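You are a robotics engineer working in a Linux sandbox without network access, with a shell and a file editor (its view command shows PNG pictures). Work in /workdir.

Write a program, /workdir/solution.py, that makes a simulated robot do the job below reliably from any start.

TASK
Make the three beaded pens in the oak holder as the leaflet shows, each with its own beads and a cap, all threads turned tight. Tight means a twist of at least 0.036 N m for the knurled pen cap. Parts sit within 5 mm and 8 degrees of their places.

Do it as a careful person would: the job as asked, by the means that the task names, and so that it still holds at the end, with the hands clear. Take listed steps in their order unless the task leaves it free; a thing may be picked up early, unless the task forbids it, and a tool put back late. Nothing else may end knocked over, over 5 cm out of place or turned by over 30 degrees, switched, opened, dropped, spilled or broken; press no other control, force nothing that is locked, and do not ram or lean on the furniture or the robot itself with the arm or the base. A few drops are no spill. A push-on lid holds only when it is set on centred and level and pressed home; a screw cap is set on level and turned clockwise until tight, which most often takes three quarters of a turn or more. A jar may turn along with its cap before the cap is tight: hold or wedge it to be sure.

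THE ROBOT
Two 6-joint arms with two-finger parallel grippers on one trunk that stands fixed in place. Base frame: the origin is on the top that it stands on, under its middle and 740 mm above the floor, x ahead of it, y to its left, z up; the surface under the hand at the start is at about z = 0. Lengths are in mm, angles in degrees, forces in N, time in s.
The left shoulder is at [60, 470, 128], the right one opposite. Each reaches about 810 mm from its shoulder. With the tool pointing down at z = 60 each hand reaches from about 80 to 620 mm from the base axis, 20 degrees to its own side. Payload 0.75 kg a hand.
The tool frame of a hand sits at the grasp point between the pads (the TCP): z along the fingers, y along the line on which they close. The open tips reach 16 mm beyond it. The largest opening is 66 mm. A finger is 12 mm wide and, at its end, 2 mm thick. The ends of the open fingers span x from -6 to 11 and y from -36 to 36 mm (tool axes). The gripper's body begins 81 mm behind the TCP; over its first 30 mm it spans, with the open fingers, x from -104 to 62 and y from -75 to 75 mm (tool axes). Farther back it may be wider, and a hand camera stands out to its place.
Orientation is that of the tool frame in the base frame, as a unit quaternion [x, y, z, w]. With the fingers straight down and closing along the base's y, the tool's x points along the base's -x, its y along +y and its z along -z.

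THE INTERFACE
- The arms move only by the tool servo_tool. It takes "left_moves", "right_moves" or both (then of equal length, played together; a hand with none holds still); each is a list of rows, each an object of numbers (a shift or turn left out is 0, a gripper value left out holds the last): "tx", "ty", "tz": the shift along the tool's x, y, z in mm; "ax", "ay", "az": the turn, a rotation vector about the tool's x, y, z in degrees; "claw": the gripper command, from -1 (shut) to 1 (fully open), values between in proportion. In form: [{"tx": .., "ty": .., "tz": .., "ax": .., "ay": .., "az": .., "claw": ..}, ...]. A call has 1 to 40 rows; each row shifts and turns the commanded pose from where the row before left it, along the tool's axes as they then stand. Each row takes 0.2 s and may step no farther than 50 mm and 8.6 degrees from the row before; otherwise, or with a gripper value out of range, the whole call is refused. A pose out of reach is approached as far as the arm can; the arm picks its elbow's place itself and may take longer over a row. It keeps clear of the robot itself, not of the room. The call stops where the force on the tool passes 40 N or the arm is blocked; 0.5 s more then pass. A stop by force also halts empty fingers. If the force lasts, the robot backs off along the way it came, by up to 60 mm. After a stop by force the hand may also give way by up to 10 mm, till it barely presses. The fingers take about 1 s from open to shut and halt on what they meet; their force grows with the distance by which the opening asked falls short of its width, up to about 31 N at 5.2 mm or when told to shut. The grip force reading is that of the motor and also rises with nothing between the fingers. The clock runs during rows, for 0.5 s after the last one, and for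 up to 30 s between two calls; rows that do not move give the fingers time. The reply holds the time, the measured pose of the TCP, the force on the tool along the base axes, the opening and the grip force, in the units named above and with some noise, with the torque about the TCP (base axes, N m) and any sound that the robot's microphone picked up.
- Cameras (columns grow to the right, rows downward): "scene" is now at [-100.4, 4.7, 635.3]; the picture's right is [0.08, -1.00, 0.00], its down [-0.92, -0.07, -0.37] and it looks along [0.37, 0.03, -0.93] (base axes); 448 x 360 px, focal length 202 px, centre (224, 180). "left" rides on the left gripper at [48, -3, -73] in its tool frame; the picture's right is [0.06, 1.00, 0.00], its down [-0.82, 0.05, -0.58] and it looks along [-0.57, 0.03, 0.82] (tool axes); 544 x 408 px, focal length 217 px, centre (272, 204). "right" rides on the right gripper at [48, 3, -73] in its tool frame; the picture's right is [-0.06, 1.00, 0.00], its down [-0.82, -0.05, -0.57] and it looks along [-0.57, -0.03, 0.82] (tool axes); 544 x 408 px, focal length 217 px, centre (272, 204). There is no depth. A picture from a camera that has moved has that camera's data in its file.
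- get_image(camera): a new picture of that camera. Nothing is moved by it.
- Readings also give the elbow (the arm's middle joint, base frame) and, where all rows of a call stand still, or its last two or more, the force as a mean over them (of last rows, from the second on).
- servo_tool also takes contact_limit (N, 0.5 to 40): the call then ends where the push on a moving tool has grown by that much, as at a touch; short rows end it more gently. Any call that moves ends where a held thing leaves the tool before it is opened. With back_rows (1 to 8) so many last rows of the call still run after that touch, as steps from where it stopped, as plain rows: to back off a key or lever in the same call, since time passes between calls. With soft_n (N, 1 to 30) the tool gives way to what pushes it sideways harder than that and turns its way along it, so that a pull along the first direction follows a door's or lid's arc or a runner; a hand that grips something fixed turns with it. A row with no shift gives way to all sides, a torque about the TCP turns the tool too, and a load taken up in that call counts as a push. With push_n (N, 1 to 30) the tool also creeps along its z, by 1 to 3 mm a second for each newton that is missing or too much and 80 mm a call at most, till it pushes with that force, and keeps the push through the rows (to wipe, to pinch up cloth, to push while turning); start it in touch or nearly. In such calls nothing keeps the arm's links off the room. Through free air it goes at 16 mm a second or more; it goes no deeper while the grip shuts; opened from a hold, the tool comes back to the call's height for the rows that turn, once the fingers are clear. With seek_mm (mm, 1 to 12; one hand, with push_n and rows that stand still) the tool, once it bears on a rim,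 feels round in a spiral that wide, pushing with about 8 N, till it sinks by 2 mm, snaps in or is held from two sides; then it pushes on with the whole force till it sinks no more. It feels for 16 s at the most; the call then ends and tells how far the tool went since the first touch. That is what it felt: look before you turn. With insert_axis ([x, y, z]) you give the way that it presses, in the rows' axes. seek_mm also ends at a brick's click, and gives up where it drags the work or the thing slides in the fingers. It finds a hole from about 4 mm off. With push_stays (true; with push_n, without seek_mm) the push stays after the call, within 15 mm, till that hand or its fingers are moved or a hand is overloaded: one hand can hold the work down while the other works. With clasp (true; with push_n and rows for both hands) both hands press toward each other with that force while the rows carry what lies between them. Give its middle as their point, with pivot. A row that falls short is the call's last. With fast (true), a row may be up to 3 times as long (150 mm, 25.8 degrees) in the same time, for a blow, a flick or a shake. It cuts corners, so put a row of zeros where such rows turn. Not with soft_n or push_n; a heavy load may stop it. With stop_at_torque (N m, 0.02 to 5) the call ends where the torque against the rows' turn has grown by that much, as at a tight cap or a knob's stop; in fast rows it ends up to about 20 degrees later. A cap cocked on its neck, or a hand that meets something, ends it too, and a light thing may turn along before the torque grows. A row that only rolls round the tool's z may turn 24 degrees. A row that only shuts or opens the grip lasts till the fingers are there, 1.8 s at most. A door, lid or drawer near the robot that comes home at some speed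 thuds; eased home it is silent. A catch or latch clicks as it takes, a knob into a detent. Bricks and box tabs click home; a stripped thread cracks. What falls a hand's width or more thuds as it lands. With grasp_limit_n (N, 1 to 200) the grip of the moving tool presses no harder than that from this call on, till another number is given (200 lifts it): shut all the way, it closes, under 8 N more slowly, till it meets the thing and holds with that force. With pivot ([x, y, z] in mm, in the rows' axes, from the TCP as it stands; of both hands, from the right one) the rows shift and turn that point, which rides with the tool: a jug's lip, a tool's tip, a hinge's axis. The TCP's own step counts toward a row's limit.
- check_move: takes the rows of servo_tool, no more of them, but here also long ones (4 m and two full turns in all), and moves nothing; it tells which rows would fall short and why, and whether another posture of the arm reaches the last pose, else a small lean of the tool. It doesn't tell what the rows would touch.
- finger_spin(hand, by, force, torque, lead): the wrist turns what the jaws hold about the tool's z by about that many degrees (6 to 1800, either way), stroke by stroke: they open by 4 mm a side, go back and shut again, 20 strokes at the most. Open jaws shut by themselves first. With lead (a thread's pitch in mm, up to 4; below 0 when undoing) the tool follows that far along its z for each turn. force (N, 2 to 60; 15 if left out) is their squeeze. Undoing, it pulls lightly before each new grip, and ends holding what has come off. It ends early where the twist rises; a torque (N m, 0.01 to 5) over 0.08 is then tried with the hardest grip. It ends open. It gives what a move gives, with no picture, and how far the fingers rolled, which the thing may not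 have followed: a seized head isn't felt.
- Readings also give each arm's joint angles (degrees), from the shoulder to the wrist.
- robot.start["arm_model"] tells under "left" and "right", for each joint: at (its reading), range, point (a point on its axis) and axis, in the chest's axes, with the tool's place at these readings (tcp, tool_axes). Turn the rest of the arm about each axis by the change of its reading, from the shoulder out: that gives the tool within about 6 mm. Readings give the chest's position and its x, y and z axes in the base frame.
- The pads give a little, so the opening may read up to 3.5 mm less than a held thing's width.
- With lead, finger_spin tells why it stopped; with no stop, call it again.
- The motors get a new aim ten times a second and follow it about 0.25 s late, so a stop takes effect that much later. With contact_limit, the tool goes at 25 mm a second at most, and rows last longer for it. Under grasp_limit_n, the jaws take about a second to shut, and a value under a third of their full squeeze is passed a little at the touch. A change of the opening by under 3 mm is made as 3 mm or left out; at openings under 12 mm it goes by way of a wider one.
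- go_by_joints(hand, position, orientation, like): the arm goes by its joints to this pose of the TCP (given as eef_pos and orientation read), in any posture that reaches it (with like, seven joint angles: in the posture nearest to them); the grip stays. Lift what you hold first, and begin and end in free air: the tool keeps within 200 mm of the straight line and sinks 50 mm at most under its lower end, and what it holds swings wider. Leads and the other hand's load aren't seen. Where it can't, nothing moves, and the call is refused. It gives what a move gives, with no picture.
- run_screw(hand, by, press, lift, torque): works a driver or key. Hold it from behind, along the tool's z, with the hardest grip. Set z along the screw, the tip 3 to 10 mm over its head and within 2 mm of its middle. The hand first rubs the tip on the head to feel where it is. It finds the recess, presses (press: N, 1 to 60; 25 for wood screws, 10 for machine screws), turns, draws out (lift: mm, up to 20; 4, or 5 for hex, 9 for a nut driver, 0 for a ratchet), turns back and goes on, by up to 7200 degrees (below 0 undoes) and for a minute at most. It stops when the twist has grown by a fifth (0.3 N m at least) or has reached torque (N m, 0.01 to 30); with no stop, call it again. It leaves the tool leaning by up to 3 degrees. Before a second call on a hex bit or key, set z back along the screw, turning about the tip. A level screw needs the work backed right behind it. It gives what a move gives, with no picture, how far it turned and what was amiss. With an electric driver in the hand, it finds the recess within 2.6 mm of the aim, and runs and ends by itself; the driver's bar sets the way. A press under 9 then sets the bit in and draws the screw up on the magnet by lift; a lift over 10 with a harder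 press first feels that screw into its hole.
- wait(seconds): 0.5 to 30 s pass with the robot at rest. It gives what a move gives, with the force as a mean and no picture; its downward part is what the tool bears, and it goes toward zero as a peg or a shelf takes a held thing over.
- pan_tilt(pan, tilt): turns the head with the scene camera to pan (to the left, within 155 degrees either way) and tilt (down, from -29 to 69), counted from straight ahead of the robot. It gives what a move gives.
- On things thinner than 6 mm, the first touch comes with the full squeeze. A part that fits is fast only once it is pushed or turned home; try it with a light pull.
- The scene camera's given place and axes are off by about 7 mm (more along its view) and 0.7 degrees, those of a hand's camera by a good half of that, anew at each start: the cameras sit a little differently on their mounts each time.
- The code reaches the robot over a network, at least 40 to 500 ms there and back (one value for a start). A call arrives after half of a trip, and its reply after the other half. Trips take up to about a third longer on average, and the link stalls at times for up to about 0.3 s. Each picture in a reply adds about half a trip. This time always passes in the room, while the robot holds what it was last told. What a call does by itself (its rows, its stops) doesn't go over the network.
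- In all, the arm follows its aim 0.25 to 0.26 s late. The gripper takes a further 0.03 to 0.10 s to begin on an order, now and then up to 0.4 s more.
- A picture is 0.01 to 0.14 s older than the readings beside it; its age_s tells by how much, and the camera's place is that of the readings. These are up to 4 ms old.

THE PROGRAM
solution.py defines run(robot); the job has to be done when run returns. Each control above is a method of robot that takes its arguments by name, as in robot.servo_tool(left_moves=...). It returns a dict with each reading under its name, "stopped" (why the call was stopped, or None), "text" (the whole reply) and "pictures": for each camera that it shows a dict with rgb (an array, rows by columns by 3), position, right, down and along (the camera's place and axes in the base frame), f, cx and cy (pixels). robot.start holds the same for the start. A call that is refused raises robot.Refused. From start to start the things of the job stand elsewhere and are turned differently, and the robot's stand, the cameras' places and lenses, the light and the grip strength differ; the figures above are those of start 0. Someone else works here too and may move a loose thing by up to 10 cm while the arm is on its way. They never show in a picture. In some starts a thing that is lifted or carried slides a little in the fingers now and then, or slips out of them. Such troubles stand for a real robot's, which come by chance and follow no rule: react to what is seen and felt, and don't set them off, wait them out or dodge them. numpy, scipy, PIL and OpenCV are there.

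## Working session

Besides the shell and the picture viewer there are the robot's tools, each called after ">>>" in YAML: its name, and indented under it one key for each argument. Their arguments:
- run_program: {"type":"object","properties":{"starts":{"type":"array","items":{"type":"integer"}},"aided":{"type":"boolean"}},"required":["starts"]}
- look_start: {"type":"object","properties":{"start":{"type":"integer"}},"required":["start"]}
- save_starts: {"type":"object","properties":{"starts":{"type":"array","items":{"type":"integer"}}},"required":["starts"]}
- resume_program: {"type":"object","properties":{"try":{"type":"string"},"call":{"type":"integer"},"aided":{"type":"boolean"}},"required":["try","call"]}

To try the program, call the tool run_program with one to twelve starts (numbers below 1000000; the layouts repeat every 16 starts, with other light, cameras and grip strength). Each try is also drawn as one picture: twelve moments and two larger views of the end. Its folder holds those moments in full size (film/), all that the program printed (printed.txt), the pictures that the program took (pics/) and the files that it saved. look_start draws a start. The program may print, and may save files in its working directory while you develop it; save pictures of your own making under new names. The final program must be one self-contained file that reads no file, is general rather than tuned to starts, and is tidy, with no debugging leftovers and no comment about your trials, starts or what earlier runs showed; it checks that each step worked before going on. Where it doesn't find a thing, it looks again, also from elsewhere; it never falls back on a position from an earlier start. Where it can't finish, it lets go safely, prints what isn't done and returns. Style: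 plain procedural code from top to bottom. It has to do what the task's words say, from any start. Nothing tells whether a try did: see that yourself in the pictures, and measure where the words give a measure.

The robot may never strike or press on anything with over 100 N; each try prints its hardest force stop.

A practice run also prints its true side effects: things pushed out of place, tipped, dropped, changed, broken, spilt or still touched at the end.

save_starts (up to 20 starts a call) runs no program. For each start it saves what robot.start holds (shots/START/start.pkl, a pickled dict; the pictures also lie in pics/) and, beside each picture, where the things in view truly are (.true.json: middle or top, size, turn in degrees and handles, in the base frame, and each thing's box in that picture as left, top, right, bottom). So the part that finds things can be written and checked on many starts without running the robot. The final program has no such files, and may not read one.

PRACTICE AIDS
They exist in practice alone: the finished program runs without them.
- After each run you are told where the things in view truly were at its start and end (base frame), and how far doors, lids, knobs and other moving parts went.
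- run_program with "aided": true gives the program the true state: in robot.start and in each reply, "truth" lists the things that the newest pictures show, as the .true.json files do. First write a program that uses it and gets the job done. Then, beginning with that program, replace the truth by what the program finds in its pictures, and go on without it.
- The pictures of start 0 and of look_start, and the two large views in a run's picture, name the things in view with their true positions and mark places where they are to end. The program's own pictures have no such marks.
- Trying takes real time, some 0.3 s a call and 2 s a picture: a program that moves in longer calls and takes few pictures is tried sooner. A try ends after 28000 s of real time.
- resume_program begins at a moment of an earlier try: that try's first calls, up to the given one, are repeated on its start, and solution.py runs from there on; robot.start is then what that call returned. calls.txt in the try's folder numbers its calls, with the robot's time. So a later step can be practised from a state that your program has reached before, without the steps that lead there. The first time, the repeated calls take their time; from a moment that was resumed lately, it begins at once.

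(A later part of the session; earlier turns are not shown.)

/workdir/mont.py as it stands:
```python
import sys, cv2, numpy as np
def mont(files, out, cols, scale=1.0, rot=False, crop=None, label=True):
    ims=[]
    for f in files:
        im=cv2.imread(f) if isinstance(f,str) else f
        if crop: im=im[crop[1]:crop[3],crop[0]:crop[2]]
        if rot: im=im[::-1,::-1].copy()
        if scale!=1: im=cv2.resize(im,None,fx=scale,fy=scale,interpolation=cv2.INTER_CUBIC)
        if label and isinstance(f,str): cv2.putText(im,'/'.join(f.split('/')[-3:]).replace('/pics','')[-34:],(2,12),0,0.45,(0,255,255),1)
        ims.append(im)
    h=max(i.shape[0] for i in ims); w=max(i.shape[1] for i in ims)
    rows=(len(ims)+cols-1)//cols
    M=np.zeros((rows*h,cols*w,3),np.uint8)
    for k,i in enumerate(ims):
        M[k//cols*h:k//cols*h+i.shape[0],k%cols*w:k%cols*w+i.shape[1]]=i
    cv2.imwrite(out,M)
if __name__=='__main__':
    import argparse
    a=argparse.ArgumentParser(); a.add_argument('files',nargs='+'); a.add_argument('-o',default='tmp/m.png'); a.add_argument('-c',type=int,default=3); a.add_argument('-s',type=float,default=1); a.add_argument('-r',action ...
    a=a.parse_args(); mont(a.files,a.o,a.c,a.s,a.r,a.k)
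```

>>> run_program:
  starts: [86,76,71,72,73,75,77,78,79,80,81,82]
  aided: false

```text
start 86: the program ran to its end; ended at 2364 s after 1169 calls; force stops 0; side effects: none; picture: runs/046_start86/film.png
truly, at the start (base frame, mm): oak pen holder middle [370.0, -7.0, 23.0], turned 61.0 degrees; pink pen blank middle [405.0, 170.0, 82.0], turned -90.0 degrees; purple round bead middle [431.0, -232.0, 16.0], turned -55.0 degrees; white cube bead middle [302.0, -212.0, 16.0], turned 147.0 degrees; teal pen blank middle [405.0, 290.0, 82.0], turned -90.0 degrees; red faceted bead middle [194.0, -384.0, 9.0], turned -85.0 degrees; black round bead middle [464.0, -270.0, 16.0], turned 28.0 degrees; purple pen blank middle [405.0, 230.0, 82.0], turned -90.0 degrees; green faceted bead middle [184.0, -220.0, 8.0], turned 94.0 degrees; pink round bead middle [454.0, -325.0, 16.0], turned -174.0 degrees; blue cube bead middle [385.0, -150.0, 8.0], turned -34.0 degrees; knurled pen cap middle [246.0, 306.0, 16.0], turned 118.0 degrees; knurled pen cap middle [211.0, 348.0, 8.0], turned 74.0 degrees; brown round bead middle [345.0, -252.0, 16.0], turned -90.0 degrees; brown round bead middle [275.0, -307.0, 16.0], turned -90.0 degrees; bead board middle [345.0, -280.0, 7.0], turned -90.0 degrees
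truly, at the end (base frame, mm): oak pen holder middle [371.0, -6.0, 23.0], turned 61.0 degrees; pink pen blank middle [342.0, -59.0, 74.0], turned 165.0 degrees; teal pen blank middle [371.0, -6.0, 74.0], turned -67.0 degrees; yellow cube bead middle [371.0, -6.0, 98.0], turned -64.0 degrees; red faceted bead middle [371.0, -6.0, 114.0], turned 33.0 degrees; black round bead middle [371.0, -6.0, 130.0], turned 39.0 degrees; green faceted bead middle [397.0, 47.0, 98.0], turned 137.0 degrees; pink round bead middle [397.0, 46.0, 114.0], turned -158.0 degrees; blue cube bead middle [397.0, 46.0, 130.0], turned -19.0 degrees; knurled pen cap middle [371.0, -6.0, 146.0], turned 53.0 degrees; knurled pen cap middle [396.0, 47.0, 146.0], turned 140.0 degrees; yellow tie-dyed t-shirt middle [306.0, 521.0, 34.0], its own corners (two of the hem, then the upper outer ends) [[385.0, 529.0, 2.0], [314.0, 518.0, 1.0], [257.0, 619.0, 1.0], [360.0, 445.0, 1.0]], the middle of its top edge [218.0, 545.0, 8.0], 20% lying open; brown round bead middle [274.0, -307.0, 16.0], turned -90.0 degrees; brown round bead middle [414.0, -308.0, 16.0], turned -90.0 degrees; bead board middle [344.0, -280.0, 7.0], turned -90.0 degrees; brown round bead middle [344.0, -253.0, 16.0], turned -90.0 degrees
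the right hand has no way to [ 192. -383.    9.]
the right hand has no way to [ 192. -383.    9.]
no blue part was found
All three pens are beaded, and their caps are tight.

start 76: the program ran to its end; ended at 2230 s after 1070 calls; force stops 0; side effects: none; picture: runs/046_start76/film.png
truly, at the start (base frame, mm): oak pen holder middle [327.0, 53.0, 23.0], turned -23.0 degrees; pink pen blank middle [386.0, 276.0, 82.0], turned -88.0 degrees; purple round bead middle [308.0, -86.0, 16.0], turned 43.0 degrees; white cube bead middle [494.0, -224.0, 8.0], turned 92.0 degrees; teal pen blank middle [381.0, 396.0, 82.0], turned -88.0 degrees; yellow cube bead middle [382.0, -217.0, 16.0], turned -170.0 degrees; black round bead middle [530.0, -171.0, 8.0], turned -55.0 degrees; purple pen blank middle [384.0, 336.0, 82.0], turned -88.0 degrees; pink round bead middle [325.0, -185.0, 16.0], turned -85.0 degrees; knurled pen cap middle [240.0, 485.0, 8.0], turned -152.0 degrees; brown round bead middle [345.0, -152.0, 16.0], turned -90.0 degrees; pen blank board middle [324.0, 334.0, 23.0], turned -88.0 degrees; bead board middle [345.0, -180.0, 7.0], turned -90.0 degrees; brown round bead middle [415.0, -207.0, 16.0], turned -90.0 degrees; brown round bead middle [275.0, -207.0, 16.0], turned -90.0 degrees; beaded pen leaflet middle [593.0, 113.0, 133.0], turned -91.0 degrees
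truly, at the end (base frame, mm): oak pen holder middle [327.0, 54.0, 23.0], turned -23.0 degrees; pink pen blank middle [273.0, 77.0, 74.0], turned -34.0 degrees; purple round bead middle [274.0, 76.0, 98.0], turned -49.0 degrees; white cube bead middle [274.0, 76.0, 114.0], turned -158.0 degrees; orange faceted bead middle [274.0, 76.0, 130.0], turned -49.0 degrees; teal pen blank middle [327.0, 53.0, 74.0], turned -164.0 degrees; yellow cube bead middle [328.0, 53.0, 98.0], turned 148.0 degrees; red faceted bead middle [328.0, 53.0, 114.0], turned -34.0 degrees; black round bead middle [327.0, 53.0, 130.0], turned -92.0 degrees; purple pen blank middle [382.0, 30.0, 74.0], turned -63.0 degrees; green faceted bead middle [381.0, 30.0, 98.0], turned -39.0 degrees; pink round bead middle [381.0, 30.0, 114.0], turned -33.0 degrees; blue cube bead middle [380.0, 30.0, 130.0], turned 15.0 degrees; knurled pen cap middle [274.0, 75.0, 146.0], turned -13.0 degrees; knurled pen cap middle [380.0, 30.0, 146.0], turned 137.0 degrees; knurled pen cap middle [327.0, 53.0, 146.0], turned -77.0 degrees
All three pens are beaded, and their caps are tight.

start 71: the program ran to its end; ended at 2271 s after 1180 calls; force stops 0; side effects: none; picture: runs/046_start71/film.png
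truly, at the start (base frame, mm): oak pen holder middle [314.0, -65.0, 23.0], turned -160.0 degrees; pink pen blank middle [426.0, 136.0, 82.0], turned -92.0 degrees; purple round bead middle [437.0, -156.0, 8.0], turned -58.0 degrees; white cube bead middle [387.0, -188.0, 16.0], turned -24.0 degrees; orange faceted bead middle [158.0, -277.0, 8.0], turned 135.0 degrees; teal pen blank middle [430.0, 256.0, 82.0], turned -92.0 degrees; black round bead middle [469.0, -266.0, 16.0], turned -173.0 degrees; purple pen blank middle [428.0, 196.0, 82.0], turned -92.0 degrees; green faceted bead middle [268.0, -433.0, 8.0], turned -63.0 degrees; blue cube bead middle [311.0, -236.0, 16.0], turned 174.0 degrees; knurled pen cap middle [241.0, 156.0, 16.0], turned -106.0 degrees; knurled pen cap middle [282.0, 164.0, 16.0], turned -141.0 degrees; knurled pen cap middle [241.0, 281.0, 16.0], turned 69.0 degrees; pen blank board middle [368.0, 198.0, 23.0], turned -92.0 degrees; brown round bead middle [345.0, -252.0, 16.0], turned -90.0 degrees; bead board middle [345.0, -280.0, 7.0], turned -90.0 degrees
truly, at the end (base frame, mm): oak pen holder middle [313.0, -67.0, 23.0], turned -159.0 degrees; pink pen blank middle [369.0, -46.0, 74.0], turned 107.0 degrees; purple round bead middle [370.0, -45.0, 98.0], turned 173.0 degrees; white cube bead middle [370.0, -46.0, 114.0], turned 11.0 degrees; orange faceted bead middle [370.0, -46.0, 130.0], turned -131.0 degrees; teal pen blank middle [313.0, -66.0, 74.0], turned -146.0 degrees; yellow cube bead middle [313.0, -66.0, 98.0], turned 90.0 degrees; red faceted bead middle [312.0, -66.0, 114.0], turned -60.0 degrees; black round bead middle [312.0, -66.0, 130.0], turned 141.0 degrees; purple pen blank middle [258.0,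 -88.0, 74.0], turned 51.0 degrees; green faceted bead middle [258.0, -88.0, 98.0], turned -34.0 degrees; pink round bead middle [258.0, -87.0, 114.0], turned -172.0 degrees; blue cube bead middle [258.0, -87.0, 130.0], turned 22.0 degrees; knurled pen cap middle [313.0, -65.0, 146.0], turned -16.0 degrees; knurled pen cap middle [259.0, -87.0, 146.0], turned 53.0 degrees; yellow tie-dyed t-shirt middle [306.0, 521.0, 34.0], its own corners (two of the hem, then the upper outer ends) [[385.0, 529.0, 2.0], [314.0, 518.0, 1.0], [257.0, 619.0, 1.0], [360.0, 445.0, 1.0]], the middle of its top edge [218.0, 545.0, 8.0], 20% lying open
no cap part was found
All three pens are beaded, and their caps are tight.

start 72: the program ran to its end; ended at 2054 s after 1073 calls; force stops 0; side effects: none; picture: runs/046_start72/film.png
truly, at the start (base frame, mm): oak pen holder middle [283.0, 47.0, 23.0], turned -174.0 degrees; pink pen blank middle [408.0, 272.0, 82.0], turned -93.0 degrees; purple round bead middle [374.0, -353.0, 9.0], turned -143.0 degrees; white cube bead middle [390.0, -254.0, 16.0], turned -7.0 degrees; orange faceted bead middle [146.0, -187.0, 8.0], turned 165.0 degrees; teal pen blank middle [415.0, 392.0, 82.0], turned -93.0 degrees; yellow cube bead middle [306.0, -176.0, 16.0], turned 166.0 degrees; red faceted bead middle [169.0, -176.0, 9.0], turned 89.0 degrees; black round bead middle [458.0, -147.0, 16.0], turned -2.0 degrees; purple pen blank middle [412.0, 332.0, 82.0], turned -93.0 degrees; green faceted bead middle [164.0, -266.0, 8.0], turned -116.0 degrees; pink round bead middle [416.0, -110.0, 16.0], turned -131.0 degrees; blue cube bead middle [322.0, -312.0, 8.0], turned -90.0 degrees; knurled pen cap middle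 [208.0, 396.0, 8.0], turned 19.0 degrees; knurled pen cap middle [263.0, 260.0, 16.0], turned 10.0 degrees; brown round bead middle [345.0, -152.0, 16.0], turned -90.0 degrees
truly, at the end (base frame, mm): oak pen holder middle [283.0, 47.0, 23.0], turned -174.0 degrees; purple round bead middle [343.0, 52.0, 98.0], turned 52.0 degrees; white cube bead middle [343.0, 52.0, 114.0], turned -74.0 degrees; orange faceted bead middle [343.0, 52.0, 130.0], turned 14.0 degrees; teal pen blank middle [284.0, 47.0, 74.0], turned -53.0 degrees; yellow cube bead middle [283.0, 48.0, 98.0], turned 65.0 degrees; red faceted bead middle [283.0, 48.0, 114.0], turned -86.0 degrees; black round bead middle [283.0, 47.0, 130.0], turned -46.0 degrees; green faceted bead middle [223.0, 40.0, 98.0], turned 17.0 degrees; pink round bead middle [223.0, 40.0, 114.0], turned -144.0 degrees; blue cube bead middle [223.0, 40.0, 130.0], turned -50.0 degrees; knurled pen cap middle [223.0, 41.0, 146.0], turned 100.0 degrees; knurled pen cap middle [284.0, 47.0, 146.0], turned 90.0 degrees; pen blank board middle [351.0, 336.0, 23.0], turned -93.0 degrees; yellow tie-dyed t-shirt middle [306.0, 621.0, 34.0], its own corners (two of the hem, then the upper outer ends) [[386.0, 629.0, 2.0], [314.0, 618.0, 1.0], [257.0, 719.0, 1.0], [361.0, 545.0, 1.0]], the middle of its top edge [218.0, 645.0, 8.0], 20% lying open; brown round bead middle [275.0, -207.0, 16.0], turned -90.0 degrees
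All three pens are beaded, and their caps are tight.

start 73: the program ran to its end; ended at 2094 s after 1145 calls; force stops 0; side effects: none; picture: runs/046_start73/film.png
truly, at the start (base frame, mm): oak pen holder middle [283.0, -85.0, 23.0], turned 26.0 degrees; pink pen blank middle [405.0, 120.0, 82.0], turned -90.0 degrees; purple round bead middle [343.0, -436.0, 16.0], turned -73.0 degrees; white cube bead middle [379.0, -392.0, 16.0], turned 64.0 degrees; orange faceted bead middle [185.0, -452.0, 8.0], turned -21.0 degrees; teal pen blank middle [405.0, 240.0, 82.0], turned -90.0 degrees; yellow cube bead middle [312.0, -294.0, 16.0], turned 175.0 degrees; red faceted bead middle [246.0, -399.0, 16.0], turned -13.0 degrees; black round bead middle [469.0, -425.0, 16.0], turned 80.0 degrees; purple pen blank middle [405.0, 180.0, 82.0], turned -90.0 degrees; green faceted bead middle [280.0, -473.0, 8.0], turned 164.0 degrees; pink round bead middle [471.0, -233.0, 16.0], turned -32.0 degrees; blue cube bead middle [498.0, -368.0, 8.0], turned -101.0 degrees; pen blank board middle [345.0, 180.0, 23.0], turned -90.0 degrees; brown round bead middle [415.0, -358.0, 16.0], turned -90.0 degrees; brown round bead middle [345.0, -303.0, 16.0], turned -90.0 degrees
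truly, at the end (base frame, mm): oak pen holder middle [283.0, -86.0, 23.0], turned 26.0 degrees; pink pen blank middle [229.0, -112.0, 74.0], turned 63.0 degrees; purple round bead middle [229.0, -113.0, 98.0], turned -84.0 degrees; white cube bead middle [228.0, -112.0, 114.0], turned 66.0 degrees; orange faceted bead middle [229.0, -113.0, 130.0], turned 3.0 degrees; teal pen blank middle [282.0, -86.0, 74.0], turned -134.0 degrees; yellow cube bead middle [282.0, -86.0, 98.0], turned 112.0 degrees; red faceted bead middle [282.0, -86.0, 114.0], turned -179.0 degrees; black round bead middle [282.0, -86.0, 130.0], turned -170.0 degrees; purple pen blank middle [337.0, -59.0, 74.0], turned -148.0 degrees; green faceted bead middle [338.0, -60.0, 98.0], turned 67.0 degrees; pink round bead middle [338.0, -60.0, 114.0], turned 40.0 degrees; blue cube bead middle [338.0, -60.0, 130.0], turned 65.0 degrees; knurled pen cap middle [282.0, -86.0, 146.0], turned -11.0 degrees; knurled pen cap middle [337.0, -60.0, 146.0], turned 155.0 degrees; knurled pen cap middle [229.0, -112.0, 146.0], turned -127.0 degrees
no purple part was found
All three pens are beaded, and their caps are tight.

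start 75: the program ran to its end; ended at 2001 s after 1023 calls; force stops 0; side effects: none; picture: runs/046_start75/film.png
truly, at the start (base frame, mm): oak pen holder middle [300.0, 75.0, 23.0], turned -58.0 degrees; pink pen blank middle [405.0, 270.0, 82.0], turned -90.0 degrees; purple round bead middle [470.0, -203.0, 16.0], turned 73.0 degrees; white cube bead middle [442.0, -138.0, 16.0], turned 52.0 degrees; orange faceted bead middle [218.0, -95.0, 16.0], turned 89.0 degrees; teal pen blank middle [405.0, 390.0, 82.0], turned -90.0 degrees; yellow cube bead middle [432.0, -61.0, 8.0], turned -86.0 degrees; red faceted bead middle [220.0, -134.0, 16.0], turned 31.0 degrees; black round bead middle [305.0, -98.0, 16.0], turned 1.0 degrees; purple pen blank middle [405.0, 330.0, 82.0], turned -90.0 degrees; green faceted bead middle [244.0, -260.0, 16.0], turned -155.0 degrees; pink round bead middle [328.0, -316.0, 8.0], turned 127.0 degrees; blue cube bead middle [458.0, -267.0, 16.0], turned -55.0 degrees; knurled pen cap middle [284.0, 266.0, 16.0], turned -121.0 degrees; knurled pen cap middle [238.0, 301.0, 16.0], turned 92.0 degrees; pen blank board middle [345.0, 330.0, 23.0], turned -90.0 degrees
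truly, at the end (base frame, mm): oak pen holder middle [300.0, 72.0, 23.0], turned -58.0 degrees; pink pen blank middle [268.0, 123.0, 74.0], turned 83.0 degrees; purple round bead middle [268.0, 123.0, 98.0], turned -10.0 degrees; white cube bead middle [268.0, 122.0, 114.0], turned 2.0 degrees; yellow cube bead middle [300.0, 72.0, 98.0], turned -78.0 degrees; red faceted bead middle [299.0, 72.0, 114.0], turned 38.0 degrees; black round bead middle [299.0, 72.0, 130.0], turned -99.0 degrees; purple pen blank middle [333.0, 21.0, 74.0], turned -127.0 degrees; green faceted bead middle [333.0, 20.0, 98.0], turned -28.0 degrees; pink round bead middle [333.0, 19.0, 114.0], turned 134.0 degrees; blue cube bead middle [333.0, 19.0, 130.0], turned 85.0 degrees; knurled pen cap middle [300.0, 72.0, 146.0], turned -67.0 degrees; knurled pen cap middle [333.0, 19.0, 146.0], turned -162.0 degrees; pen blank board middle [344.0, 330.0, 23.0], turned -90.0 degrees; yellow tie-dyed t-shirt middle [306.0, 621.0, 34.0], its own corners (two of the hem, then the upper outer ends) [[385.0, 629.0, 2.0], [314.0, 618.0, 1.0], [257.0, 719.0, 1.0], [360.0, 545.0, 1.0]], the middle of its top edge [218.0, 645.0, 8.0], 20% lying open; brown round bead middle [274.0, -209.0, 16.0], turned -90.0 degrees
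All three pens are beaded, and their caps are tight.

start 77: the program ran to its end; ended at 2602 s after 1248 calls; force stops 0; side effects: none; picture: runs/046_start77/film.png
truly, at the start (base frame, mm): oak pen holder middle [383.0, 60.0, 23.0], turned -36.0 degrees; pink pen blank middle [405.0, 220.0, 82.0], turned -90.0 degrees; purple round bead middle [448.0, -83.0, 9.0], turned 19.0 degrees; teal pen blank middle [405.0, 340.0, 82.0], turned -90.0 degrees; yellow cube bead middle [338.0, -107.0, 8.0], turned -7.0 degrees; black round bead middle [364.0, -262.0, 16.0], turned -118.0 degrees; purple pen blank middle [405.0, 280.0, 82.0], turned -90.0 degrees; green faceted bead middle [235.0, -360.0, 8.0], turned -153.0 degrees; pink round bead middle [397.0, -375.0, 8.0], turned -81.0 degrees; knurled pen cap middle [220.0, 204.0, 16.0], turned 123.0 degrees; knurled pen cap middle [250.0, 290.0, 16.0], turned -71.0 degrees; brown round bead middle [345.0, -202.0, 16.0], turned -90.0 degrees; bead board middle [345.0, -230.0, 7.0], turned -90.0 degrees; brown round bead middle [275.0, -257.0, 16.0], turned -90.0 degrees; pen blank board middle [345.0, 280.0, 23.0], turned -90.0 degrees; brown round bead middle [415.0, -257.0, 16.0], turned -90.0 degrees
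truly, at the end (base frame, mm): oak pen holder middle [384.0, 60.0, 23.0], turned -36.0 degrees; pink pen blank middle [335.0, 95.0, 74.0], turned 24.0 degrees; purple round bead middle [335.0, 96.0, 98.0], turned 37.0 degrees; white cube bead middle [335.0, 96.0, 114.0], turned -72.0 degrees; yellow cube bead middle [384.0, 59.0, 98.0], turned -156.0 degrees; black round bead middle [384.0, 59.0, 130.0], turned -74.0 degrees; green faceted bead middle [433.0, 25.0, 98.0], turned -17.0 degrees; pink round bead middle [432.0, 25.0, 114.0], turned 37.0 degrees; blue cube bead middle [432.0, 24.0, 130.0], turned 55.0 degrees; knurled pen cap middle [432.0, 25.0, 146.0], turned -16.0 degrees; knurled pen cap middle [384.0, 59.0, 146.0], turned 109.0 degrees; yellow tie-dyed t-shirt middle [306.0, 571.0, 34.0], its own corners (two of the hem, then the upper outer ends) [[385.0, 579.0, 2.0], [314.0, 568.0, 1.0], [257.0, 669.0, 1.0], [360.0, 495.0, 1.0]], the middle of its top edge [218.0, 595.0, 8.0], 20% lying open; pen blank board middle [345.0, 280.0, 23.0], turned -90.0 degrees; brown round bead middle [275.0, -258.0, 16.0], turned -90.0 degrees; brown round bead middle [415.0, -258.0, 16.0], turned -90.0 degrees; bead board middle [345.0, -231.0, 7.0], turned -90.0 degrees
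the green part is no longer there
no green part was found
the left hand has no proper hold of its part
All three pens are beaded, and their caps are tight.

start 78: the program ran to its end; ended at 1906 s after 1034 calls; force stops 0; side effects: none; picture: runs/046_start78/film.png
truly, at the start (base frame, mm): oak pen holder middle [261.0, 51.0, 23.0], turned -45.0 degrees; pink pen blank middle [416.0, 242.0, 82.0], turned -86.0 degrees; white cube bead middle [442.0, -193.0, 16.0], turned -126.0 degrees; orange faceted bead middle [275.0, -147.0, 16.0], turned -90.0 degrees; teal pen blank middle [407.0, 362.0, 82.0], turned -86.0 degrees; black round bead middle [376.0, -151.0, 16.0], turned 44.0 degrees; purple pen blank middle [411.0, 302.0, 82.0], turned -86.0 degrees; pink round bead middle [368.0, -286.0, 16.0], turned 60.0 degrees; blue cube bead middle [307.0, -245.0, 16.0], turned 26.0 degrees; knurled pen cap middle [247.0, 287.0, 16.0], turned -180.0 degrees; knurled pen cap middle [231.0, 204.0, 16.0], turned 35.0 degrees; knurled pen cap middle [279.0, 383.0, 16.0], turned -169.0 degrees; brown round bead middle [345.0, -202.0, 16.0], turned -90.0 degrees; bead board middle [345.0, -230.0, 7.0], turned -90.0 degrees; brown round bead middle [275.0, -257.0, 16.0], turned -90.0 degrees; brown round bead middle [415.0, -257.0, 16.0], turned -90.0 degrees
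truly, at the end (base frame, mm): oak pen holder middle [261.0, 50.0, 23.0], turned -45.0 degrees; pink pen blank middle [218.0, 93.0, 74.0], turned 120.0 degrees; purple round bead middle [218.0, 92.0, 98.0], turned 173.0 degrees; white cube bead middle [218.0, 92.0, 114.0], turned -136.0 degrees; orange faceted bead middle [218.0, 92.0, 130.0], turned 11.0 degrees; red faceted bead middle [261.0, 50.0, 114.0], turned -32.0 degrees; black round bead middle [261.0, 50.0, 130.0], turned -71.0 degrees; purple pen blank middle [303.0, 8.0, 74.0], turned 131.0 degrees; green faceted bead middle [303.0, 8.0, 98.0], turned 155.0 degrees; pink round bead middle [302.0, 8.0, 114.0], turned 42.0 degrees; blue cube bead middle [302.0, 8.0, 130.0], turned 156.0 degrees; knurled pen cap middle [261.0, 50.0, 146.0], turned -164.0 degrees; knurled pen cap middle [302.0, 8.0, 146.0], turned 161.0 degrees; yellow tie-dyed t-shirt middle [306.0, 571.0, 34.0], its own corners (two of the hem, then the upper outer ends) [[386.0, 579.0, 2.0], [314.0, 568.0, 1.0], [257.0, 669.0, 1.0], [361.0, 495.0, 1.0]], the middle of its top edge [218.0, 595.0, 8.0], 20% lying open; pen blank board middle [351.0, 298.0, 23.0], turned -86.0 degrees; brown round bead middle [275.0, -257.0, 16.0], turned -90.0 degrees
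All three pens are beaded, and their caps are tight.

start 79: the program ran to its end; ended at 2337 s after 1213 calls; force stops 0; side effects: none; picture: runs/046_start79/film.png
truly, at the start (base frame, mm): oak pen holder middle [403.0, 31.0, 23.0], turned -10.0 degrees; pink pen blank middle [405.0, 270.0, 82.0], turned -90.0 degrees; purple round bead middle [310.0, -225.0, 16.0], turned -57.0 degrees; white cube bead middle [470.0, -187.0, 16.0], turned -129.0 degrees; teal pen blank middle [405.0, 390.0, 82.0], turned -90.0 degrees; black round bead middle [506.0, -93.0, 8.0], turned 80.0 degrees; purple pen blank middle [405.0, 330.0, 82.0], turned -90.0 degrees; green faceted bead middle [274.0, -323.0, 8.0], turned -35.0 degrees; pink round bead middle [258.0, -76.0, 16.0], turned 179.0 degrees; blue cube bead middle [307.0, -83.0, 16.0], turned -109.0 degrees; knurled pen cap middle [230.0, 375.0, 16.0], turned -51.0 degrees; knurled pen cap middle [259.0, 423.0, 16.0], turned 116.0 degrees; brown round bead middle [345.0, -152.0, 16.0], turned -90.0 degrees; bead board middle [345.0, -180.0, 7.0], turned -90.0 degrees; brown round bead middle [275.0, -207.0, 16.0], turned -90.0 degrees; brown round bead middle [415.0, -207.0, 16.0], turned -90.0 degrees
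truly, at the end (base frame, mm): oak pen holder middle [403.0, 32.0, 23.0], turned -10.0 degrees; pink pen blank middle [344.0, 42.0, 74.0], turned 35.0 degrees; purple round bead middle [343.0, 42.0, 98.0], turned 149.0 degrees; white cube bead middle [343.0, 42.0, 114.0], turned -112.0 degrees; orange faceted bead middle [343.0, 42.0, 130.0], turned 25.0 degrees; teal pen blank middle [403.0, 32.0, 74.0], turned -170.0 degrees; yellow cube bead middle [403.0, 32.0, 98.0], turned -125.0 degrees; red faceted bead middle [403.0, 32.0, 114.0], turned 115.0 degrees; black round bead middle [403.0, 32.0, 130.0], turned 130.0 degrees; purple pen blank middle [462.0, 23.0, 74.0], turned -97.0 degrees; green faceted bead middle [462.0, 23.0, 98.0], turned -150.0 degrees; pink round bead middle [462.0, 23.0, 114.0], turned -90.0 degrees; blue cube bead middle [462.0, 23.0, 130.0], turned -98.0 degrees; knurled pen cap middle [461.0, 24.0, 146.0], turned -83.0 degrees; knurled pen cap middle [343.0, 42.0, 146.0], turned -66.0 degrees; pen blank board middle [344.0, 330.0, 23.0], turned -90.0 degrees
the left hand has no proper hold of its part
All three pens are beaded, and their caps are tight.

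start 80: the program ran to its end; ended at 1813 s after 984 calls; force stops 0; side effects: none; picture: runs/046_start80/film.png
truly, at the start (base frame, mm): oak pen holder middle [284.0, -17.0, 23.0], turned -175.0 degrees; pink pen blank middle [363.0, 225.0, 82.0], turned -94.0 degrees; purple round bead middle [323.0, -270.0, 16.0], turned 143.0 degrees; white cube bead middle [396.0, -215.0, 16.0], turned -116.0 degrees; orange faceted bead middle [182.0, -293.0, 16.0], turned 152.0 degrees; teal pen blank middle [370.0, 345.0, 82.0], turned -94.0 degrees; yellow cube bead middle [422.0, -310.0, 16.0], turned -155.0 degrees; red faceted bead middle [194.0, -210.0, 16.0], turned -154.0 degrees; black round bead middle [377.0, -176.0, 16.0], turned -142.0 degrees; purple pen blank middle [366.0, 285.0, 82.0], turned -94.0 degrees; green faceted bead middle [182.0, -150.0, 16.0], turned 147.0 degrees; pink round bead middle [258.0, -182.0, 16.0], turned 67.0 degrees; blue cube bead middle [264.0, -127.0, 16.0], turned 49.0 degrees; knurled pen cap middle [228.0, 398.0, 16.0], turned -172.0 degrees; knurled pen cap middle [223.0, 330.0, 16.0], turned 172.0 degrees; brown round bead middle [305.0, -196.0, 16.0], turned -90.0 degrees
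truly, at the end (base frame, mm): oak pen holder middle [285.0, -17.0, 23.0], turned -176.0 degrees; green faceted bead middle [224.0, -20.0, 98.0], turned 61.0 degrees; pink round bead middle [224.0, -21.0, 114.0], turned -104.0 degrees; blue cube bead middle [225.0, -20.0, 130.0], turned -35.0 degrees; knurled pen cap middle [225.0, -21.0, 146.0], turned -137.0 degrees; knurled pen cap middle [285.0, -19.0, 146.0], turned -105.0 degrees; yellow tie-dyed t-shirt middle [256.0, 571.0, 34.0], its own corners (two of the hem, then the upper outer ends) [[335.0, 579.0, 2.0], [264.0, 568.0, 1.0], [207.0, 669.0, 1.0], [310.0, 495.0, 1.0]], the middle of its top edge [168.0, 595.0, 8.0], 20% lying open; pen blank board middle [306.0, 289.0, 23.0], turned -94.0 degrees; brown round bead middle [375.0, -252.0, 16.0], turned -90.0 degrees; bead board middle [305.0, -224.0, 7.0], turned -90.0 degrees; brown round bead middle [305.0, -196.0, 16.0], turned -90.0 degrees
All three pens are beaded, and their caps are tight.

start 81: the program ran to its end; ended at 2419 s after 1203 calls; force stops 0; side effects: none; picture: runs/046_start81/film.png
truly, at the start (base frame, mm): oak pen holder middle [346.0, 15.0, 23.0], turned 55.0 degrees; pink pen blank middle [376.0, 210.0, 82.0], turned -94.0 degrees; purple round bead middle [263.0, -190.0, 16.0], turned 166.0 degrees; white cube bead middle [429.0, -155.0, 16.0], turned -153.0 degrees; orange faceted bead middle [129.0, -335.0, 8.0], turned -58.0 degrees; teal pen blank middle [383.0, 329.0, 82.0], turned -94.0 degrees; yellow cube bead middle [413.0, -241.0, 16.0], turned -12.0 degrees; red faceted bead middle [198.0, -307.0, 16.0], turned -158.0 degrees; black round bead middle [367.0, -127.0, 16.0],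 turned -100.0 degrees; purple pen blank middle [379.0, 269.0, 82.0], turned -94.0 degrees; green faceted bead middle [174.0, -383.0, 8.0], turned -176.0 degrees; pink round bead middle [283.0, -281.0, 16.0], turned 62.0 degrees; blue cube bead middle [415.0, -281.0, 16.0], turned 12.0 degrees; knurled pen cap middle [197.0, 250.0, 16.0], turned -50.0 degrees; knurled pen cap middle [157.0, 323.0, 8.0], turned 57.0 degrees; pen blank board middle [320.0, 273.0, 23.0], turned -94.0 degrees
truly, at the end (base frame, mm): oak pen holder middle [347.0, 14.0, 23.0], turned 55.0 degrees; pink pen blank middle [312.0, -35.0, 74.0], turned 34.0 degrees; teal pen blank middle [347.0, 14.0, 74.0], turned -97.0 degrees; yellow cube bead middle [348.0, 13.0, 98.0], turned -28.0 degrees; red faceted bead middle [348.0, 13.0, 114.0], turned 17.0 degrees; black round bead middle [348.0, 13.0, 130.0], turned 139.0 degrees; purple pen blank middle [382.0, 62.0, 74.0], turned 168.0 degrees; green faceted bead middle [383.0, 62.0, 98.0], turned -61.0 degrees; pink round bead middle [383.0, 62.0, 114.0], turned -83.0 degrees; blue cube bead middle [383.0, 61.0, 130.0], turned 13.0 degrees; knurled pen cap middle [383.0, 61.0, 146.0], turned -110.0 degrees; knurled pen cap middle [348.0, 13.0, 146.0], turned -168.0 degrees; yellow tie-dyed t-shirt middle [256.0, 571.0, 34.0], its own corners (two of the hem, then the upper outer ends) [[336.0, 579.0, 2.0], [264.0, 568.0, 1.0], [207.0, 669.0, 1.0], [311.0, 495.0, 1.0]], the middle of its top edge [168.0, 595.0, 8.0], 20% lying open; pen blank board middle [320.0, 273.0, 23.0], turned -94.0 degrees; brown round bead middle [373.0, -256.0, 16.0], turned -89.0 degrees; bead board middle [302.0, -230.0, 7.0], turned -89.0 degrees
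the left hand gets no view of [104. 378.  12.]
the right hand has no proper hold of its part
the black part is no longer there
no black part was found
All three pens are beaded, and their caps are tight.

start 82: the program ran to its end; ended at 2026 s after 1071 calls; force stops 0; side effects: none; picture: runs/046_start82/film.png
truly, at the start (base frame, mm): oak pen holder middle [271.0, -31.0, 23.0], turned 177.0 degrees; pink pen blank middle [417.0, 193.0, 82.0], turned -88.0 degrees; purple round bead middle [343.0, -153.0, 8.0], turned 42.0 degrees; white cube bead middle [454.0, -275.0, 16.0], turned -60.0 degrees; orange faceted bead middle [253.0, -262.0, 16.0], turned 1.0 degrees; teal pen blank middle [413.0, 313.0, 82.0], turned -88.0 degrees; black round bead middle [449.0, -180.0, 16.0], turned -155.0 degrees; purple pen blank middle [415.0, 253.0, 82.0], turned -88.0 degrees; pink round bead middle [321.0, -328.0, 16.0], turned -54.0 degrees; blue cube bead middle [392.0, -224.0, 16.0], turned -49.0 degrees; knurled pen cap middle [254.0, 242.0, 16.0], turned 16.0 degrees; knurled pen cap middle [258.0, 178.0, 16.0], turned -34.0 degrees; brown round bead middle [345.0, -252.0, 16.0], turned -90.0 degrees; pen blank board middle [355.0, 251.0, 23.0], turned -88.0 degrees; bead board middle [345.0, -280.0, 7.0], turned -90.0 degrees; brown round bead middle [275.0, -307.0, 16.0], turned -90.0 degrees
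truly, at the end (base frame, mm): oak pen holder middle [271.0, -32.0, 23.0], turned 177.0 degrees; yellow cube bead middle [272.0, -32.0, 98.0], turned -2.0 degrees; red faceted bead middle [272.0, -32.0, 114.0], turned -124.0 degrees; black round bead middle [272.0, -32.0, 130.0], turned 73.0 degrees; purple pen blank middle [212.0, -30.0, 74.0], turned -126.0 degrees; green faceted bead middle [212.0, -30.0, 98.0], turned 75.0 degrees; pink round bead middle [212.0, -29.0, 114.0], turned 123.0 degrees; blue cube bead middle [212.0, -30.0, 130.0], turned 3.0 degrees; knurled pen cap middle [272.0, -32.0, 146.0], turned -94.0 degrees; knurled pen cap middle [212.0, -30.0, 146.0], turned -30.0 degrees; yellow tie-dyed t-shirt middle [306.0, 521.0, 34.0], its own corners (two of the hem, then the upper outer ends) [[386.0, 529.0, 2.0], [314.0, 518.0, 1.0], [257.0, 619.0, 1.0], [361.0, 445.0, 1.0]], the middle of its top edge [218.0, 545.0, 8.0], 20% lying open; brown round bead middle [275.0, -310.0, 16.0], turned -90.0 degrees; brown round bead middle [415.0, -309.0, 16.0], turned -90.0 degrees; bead board middle [345.0, -282.0, 7.0], turned -90.0 degrees; brown round bead middle [345.0, -254.0, 16.0], turned -90.0 degrees; pen blank board middle [355.0, 251.0, 23.0], turned -88.0 degrees
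the left hand gets no view of [116. 386.  12.]
no black part was found
All three pens are beaded, and their caps are tight.
```

```bash
cd /workdir && ls runs/046_start86 runs/046_start86/film && python - <<'E'
import cv2
im=cv2.imread('runs/046_start86/film.png'); print(im.shape)
E
cat src/i_caps.py
```

```text
runs/046_start86:
calls.txt
film
film.png
pics
printed.txt
solution.py

runs/046_start86/film:
00_0s.png
01_53s.png
02_107s.png
03_221s.png
04_349s.png
05_537s.png
06_787s.png
07_979s.png
08_1209s.png
09_1577s.png
10_1944s.png
11_2364s.png
(1000, 1280, 3)
# ---------------------------------------------------------------- tightening the caps

CAP_HEIGHT, BARREL_HEIGHT = 147, 67  # where the two hands take hold of a pen in the holder
CAP_GRIP = np.array([2., 0, 11.5])  # where the middle of a cap is turned, in the tool's frame
DOME = rings([(2, 0), (3.5, 0), (5, 0)], 12)  # points that lie well within a cap's outline
THREAD = 1300  # degrees that the hand turns at least, for a little over three turns of thread


def plan_hold(hand, colour):
    """Joint angles on the way on which a hand reaches for a pen's barrel from the side, with its camera low."""
    barrel, spots = socket(colour) + BARREL_HEIGHT * UP, [HELD + [0, 0, back] for back in (50, 30, 12, 0)]
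    options = [(abs(lean + 67) / 4, grip_axes(yaw, lean)) for yaw in YAWS for lean in (-60, -67, -74)]
    axes = choose(hand, barrel, spots, options, 32, [colour + ' pen'])
    return [viewpoint(hand, barrel, axes, spot) for spot in spots]


def plan_stroke(hand, colour):
    """The score and the hand's axes of the longest and most upright clockwise stroke about a cap, up to 100 degrees."""
    plans = []
    for lean in (0, 8, -8, 15, -15, 22, -22, 29, -29):
        turns = [grip_axes(-yaw, lean) for yaw in YAWS]
        postures = [viewpoint(hand, socket(colour) + CAP_HEIGHT * UP, axes, CAP_GRIP) for axes in turns]
        slack = np.array([min(leeway(q), clearances(hand, [q], 32, [colour + ' pen']).min() - 3) for q in postures])
        for first, count in grid(range(len(YAWS)), range(5, 12)).astype(int):
            stroke = np.arange(first, first + count) % len(YAWS)
            if slack[stroke].min() > 4:
                plans.append((5 * count - abs(lean) + 2 * min(slack[stroke].min(), 18), [turns[k] for k in stroke]))
    if not plans:
        raise NoWay('the %s hand has no room to turn the cap of the %s pen' % (hand, colour))
    return max(plans, key=lambda plan: plan[0])


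def plan_hands(colour):
    """Which hand turns a cap and by what stroke, and which holds the pen and by what way."""
    plans = []
    for hand, other in (HANDS, HANDS[::-1]):
        try:
            way = plan_hold(other, colour)
            note_hand(other, way[-1])
            plans.append((*plan_stroke(hand, colour), hand, other, way))
        except NoWay:
            continue
        finally:
            unnote_hand()
    if not plans:
        raise NoWay('the two hands have no room at the %s pen' % colour)
    return max(plans, key=lambda plan: plan[0])[1:]


def cap_in(views, colour):
    """The middle of the cap on a pen, or None. Where its outline is faint, its grey dome still hides the top bead."""
    cap = on_rod(views, colour, 'cap', len(DESIGN[colour]))
    grey = np.mean([sample(likeness(view['image'], 'cap'), project(view, cap['centre'] + DOME)) for view in views])
    out('cap', cap['centre'] - socket(colour), cap['clear'], grey, err('cap', cap['centre']))  #DEV
    return np.r_[cap['centre'][:2], CAP_HEIGHT] if cap['clear'] + 3 * grey > 3.33 else None


def has_cap(colour):
    """Look whether a pen in the holder has a cap on."""
    tag('is on cap')  #DEV
    return cap_in(inspect(colour), colour) is not None


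def is_tight(colour):
    """Whether a cap has had all its turns, the last strokes with clearly more twist than the first, or twice as many."""
    angles, twists = np.reshape(STATE['strokes'][colour], (-1, 2)).T
    if angles.sum() < THREAD:
        return False
    return np.median(twists[-3:]) > np.median(twists[angles.cumsum() < 900]) + .06 or angles.sum() >= 2 * THREAD


def turn_cap(hand, stroke, other, colour):
    """Turn a cap stroke by stroke till it is tight. From then on the pen slips round in the other hand."""
    tag('find cap')  #DEV
    cap, angle = cap_in(inspect(colour, hand), colour), 10 * (len(stroke) - 1)
    if cap is None:
        raise Trouble('the cap of the %s pen is not there' % colour)
    way = [viewpoint(hand, cap, axes, CAP_GRIP) for axes in stroke]
    above = viewpoint(hand, cap + 14 * UP, stroke[0], CAP_GRIP)
    travel(hand, viewpoint(hand, cap + 25 * UP, stroke[0], CAP_GRIP), 32)
    for _ in range(0, THREAD + 700, angle):
        if is_tight(colour):
            return
        arrive(hand, way[0], above - way[0], 1.2)
        set_jaws(hand, 0)
        check_grip(hand, 'cap')
        check_grip(other, 'pen')
        turned = _  #DEV
        if turned > 900: tag('stroke %s %d' % (colour, turned)); look(other)  #DEV
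        place, axes = pose(hand)
        press = 3.5 * UP * (len(STATE['strokes'][colour]) < 2)  # till its thread bites, a cap lifts off at a touch
        drive(hand, [viewpoint(hand, cap - press, later, (cap - place) @ axes * [1, 0, 1]) for later in stroke])
        STATE['strokes'][colour].append((angle, STATE['reply'][hand + '_torque'][2]))
        out('stroke', turned + angle, 'spot', (cap - place) @ axes, (cap - pose(hand)[0]) @ pose(hand)[1], opening(hand), opening(other), [t[1:] for t in tshow(colour + ' pen') + tshow('cap') + tshow('holder') if norm(mine(t[1])[:2] - cap[:2]) < 9 or 'holder' in t[0]] * (turned > 900), STATE['reply'][hand + '_torque'][2])  #DEV
        set_jaws(hand, 32)
        drive(hand, way[-2::-1])


def tighten(colour):
    """Hold a pen's barrel with one hand, and turn its cap tight with the other."""
    find_holder(use(STATE['busy'] or nearer(socket(colour))))
    stroke, hand, other, way = plan_hands(colour)
    out('plan', hand, 'lean', heading([-stroke[0][2, 2], stroke[0][2, 0]]), 'yaw', heading(stroke[0][:, 0]), len(stroke), other, way[-1])  #DEV
    travel(use(other), way[0], 32)
    try:
        drive(other, way[1:3])
        arrive(other, way[-1], way[2] - way[-1], .8)
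        set_jaws(other, 0)
        check_grip(other, 'pen')
        note_hand(other, way[-1])
        turn_cap(hand, stroke, other, colour)
    finally:
        carefully(let_go, hand, 30)
        carefully(park, hand)
        unnote_hand()
        carefully(set_jaws, other, 32)
        carefully(drive, other, way[2::-1])


def close_pen(colour):
    """Put a cap on a pen unless it has one, and turn it tight."""
    if not has_cap(colour):
        STATE['strokes'][colour] = []
        put_on(colour, 'cap')
        if not has_cap(colour):
            raise Trouble('the cap did not stay on the %s pen' % colour)
    tighten(colour)


def is_closed(colour):
    """Look whether a pen has its cap, and tell whether that has been turned tight."""
    return has_cap(colour) and is_tight(colour)
```

View /workdir/runs/046_start80/film.png

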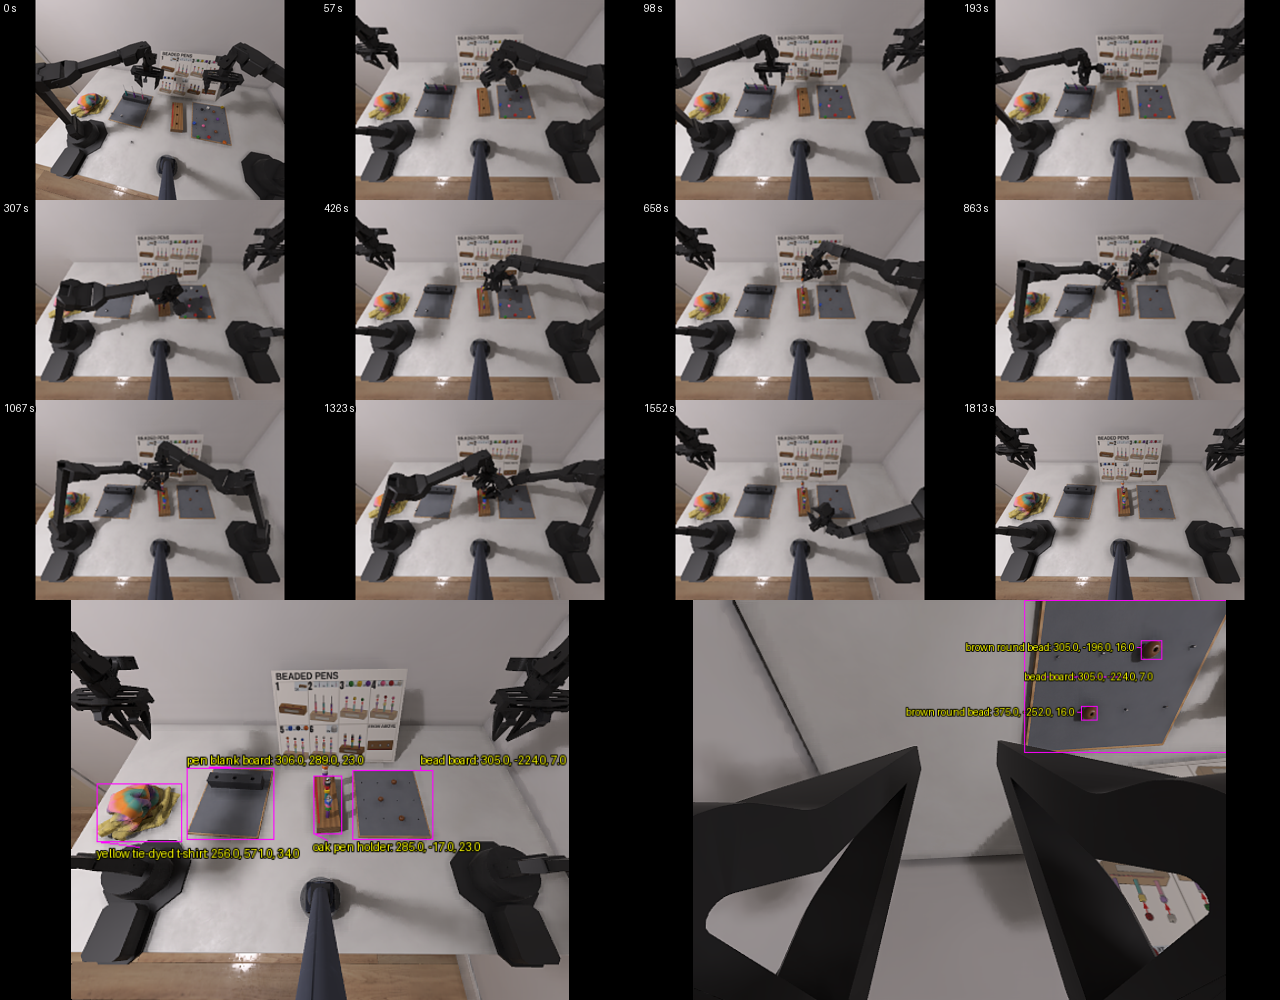

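```bash
cd /workdir && cat off.py | head -40; ls runs/046_start80/pics | tail -24; tail -5 runs/046_start80/calls.txt
```

```text
"""Offline replay of pictures of a final (log-less) run."""
import glob, json, importlib.util, pickle, os, numpy as np, cv2
from PIL import Image
def load(src='solution.py'):
    spec=importlib.util.spec_from_file_location('sol',src); S=importlib.util.module_from_spec(spec); spec.loader.exec_module(S); return S
def pics(run):
    fs=sorted(glob.glob(f'runs/{run}/pics/*.json'),key=lambda f:int(os.path.basename(f).split('_')[0]))
    return [(int(os.path.basename(f).split('_')[0]),os.path.basename(f)[:-5].split('_')[1],f) for f in fs if not f.endswith('.true.json')]
def raw(S,f,cam,opening):
    p=json.load(open(f)); p['rgb']=np.array(Image.open(f[:-5]+'.png').convert('RGB'))
    axes=S.Rotation.from_matrix(np.transpose([p['right'],p['down'],p['along']])).as_matrix()
    v=dict(image=p['rgb'].astype(np.float32),place=np.array(p['position'],float),axes=axes,focus=p['f'],centre=np.array([p['cx'],p['cy']])-.5)
    if cam!='scene':
        ta=axes@S.MOUNT[cam][1].T
        v.update(hand=cam,opening=opening,reading=(v['place']-ta@S.MOUNT[cam][0],ta))
    return v
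def calib(S,run,holder):
    S.STATE.update(blocks={},parts={},failed=[],done={},strokes={},busy=None,chance=np.random.default_rng(0))
    for h in S.HANDS: S.STATE[h]=dict(zero=np.zeros(6),shift=np.zeros(3),load=np.zeros((0,3)),origin=None)
    c=f'tmp/cal_{run}.pkl'
    if os.path.exists(c):
        st=pickle.load(open(c,'rb')); S.STATE.update(st); return
    P=[p for p in pics(run) if p[0]>0 and p[1]!='scene'][:18]
    hd,rest,count=S.adjust([raw(S,f,cam,66) for n,cam,f in P],np.array(holder,float))
    print('calib',hd.round(1),round(rest,2),round(count))
    S.note_holder(hd)
    pickle.dump({k:S.STATE[k] for k in ('left','right','holder')},open(c,'wb'))
def view(S,run,n,opening=32):
    _,cam,f=next(p for p in pics(run) if p[0]==n)
    v=S.placed(raw(S,f,cam,opening))
    return dict(v,image=v['image']/S.STATE[cam]['white'],free=S.unhidden(v))
897_left.json
897_left.png
902_left.json
902_left.png
904_left.json
904_left.png
906_left.json
906_left.png
918_right.json
918_right.png
925_left.json
925_left.png
927_left.json
927_left.png
929_left.json
929_left.png
932_left.json
932_left.png
943_left.json
943_left.png
945_left.json
945_left.png
947_left.json
947_left.png
980 1805.8 s get_image
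981 1807.0 s servo_tool
982 1807.1 s get_image
983 1808.3 s servo_tool
984 1813.1 s servo_tool
```

```bash
cd /workdir && cat > t87.py <<'E'
import sys,glob,os,json,cv2,numpy as np
from mont import mont
ims=[]
for s in sys.argv[1:]:
    run=f'runs/{s}'
    T=[float(l.split()[1]) for l in open(run+'/calls.txt') if 'get_image' in l]
    F=sorted(glob.glob(run+'/pics/*.png'),key=lambda f:(int(os.path.basename(f).split('_')[0]),f))
    F=[f for f in F if int(os.path.basename(f).split('_')[0])>0]
    print(s,len(T),len(F),[ (round(T[i-1]),round(T[i]-T[i-1])) for i in range(1,len(T)) if T[i]-T[i-1]>70])
E
python t87.py 046_start{86,76,71,72,73,75,77,78,79,80,81,82}; ls runs/046_start80/pics | wc -l; ls runs/046_start80/pics | head -20; cat runs/046_start80/pics/947_left.json
```

```text
046_start86 253 253 [(1244, 266), (1654, 302), (2089, 262)]
046_start76 216 216 [(1164, 258), (1548, 282), (1954, 265)]
046_start71 275 275 [(1113, 252), (1476, 240), (2025, 232)]
046_start72 234 234 [(1002, 233), (1423, 229), (1802, 244)]
046_start73 249 249 [(1171, 243), (1528, 228), (1870, 215)]
046_start75 214 214 [(1006, 232), (1352, 241), (1735, 252)]
046_start77 289 289 [(1370, 228), (1718, 258), (2149, 196), (2488, 104)]
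046_start78 219 219 [(993, 220), (1326, 235), (1674, 224)]
046_start79 245 245 [(1026, 279), (1416, 245), (2005, 320)]
046_start80 210 210 [(864, 247), (1214, 236), (1567, 238)]
046_start81 263 263 [(1363, 262), (1752, 263), (2149, 261)]
046_start82 248 248 [(1068, 235), (1413, 232), (1778, 234)]
426
000_left.json
000_left.png
000_right.json
000_right.png
000_scene.json
000_scene.png
007_scene.json
007_scene.png
011_left.json
011_left.png
013_left.json
013_left.png
016_left.json
016_left.png
018_left.json
018_left.png
020_left.json
020_left.png
023_left.json
023_left.png
{"position": [218.4, 17.9, 260.8], "right": [-0.7941, 0.6068, 0.037], "down": [0.6073, 0.7895, 0.088], "along": [0.0242, 0.0923, -0.9954], "f": 217.1, "cx": 272.0, "cy": 204.0, "age_s": 0.035}
```

```bash
cd /workdir && cat > t88.py <<'E'
"""the check pictures taken after the last strokes on each pen"""
import sys,glob,os,json,cv2,numpy as np
from mont import mont
ims=[]
for s in sys.argv[1:]:
    run=f'runs/{s}'
    T=[float(l.split()[1]) for l in open(run+'/calls.txt') if 'get_image' in l]
    F=sorted(glob.glob(run+'/pics/*.png'),key=lambda f:(int(os.path.basename(f).split('_')[0]),f))
    F=[f for f in F if int(os.path.basename(f).split('_')[0])>0]
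    I=[i for i in range(1,len(T)) if T[i]-T[i-1]>70]
    I=I[:2]+I[-1:]
    for i in I:
        im=cv2.imread(F[i+1])[::-1,::-1]
        im=cv2.resize(im[50:230,182:362],None,fx=1.45,fy=1.45,interpolation=cv2.INTER_CUBIC).copy()
        cv2.putText(im,f'{s[9:]} {T[i]:.0f}',(2,12),0,.45,(0,255,255)); ims.append(im)
mont(ims,'tmp/m.png',6)
E
python t88.py 046_start{86,76,71,72,73,75,77,78,79,80,81,82}
```

```text
(no output)
```

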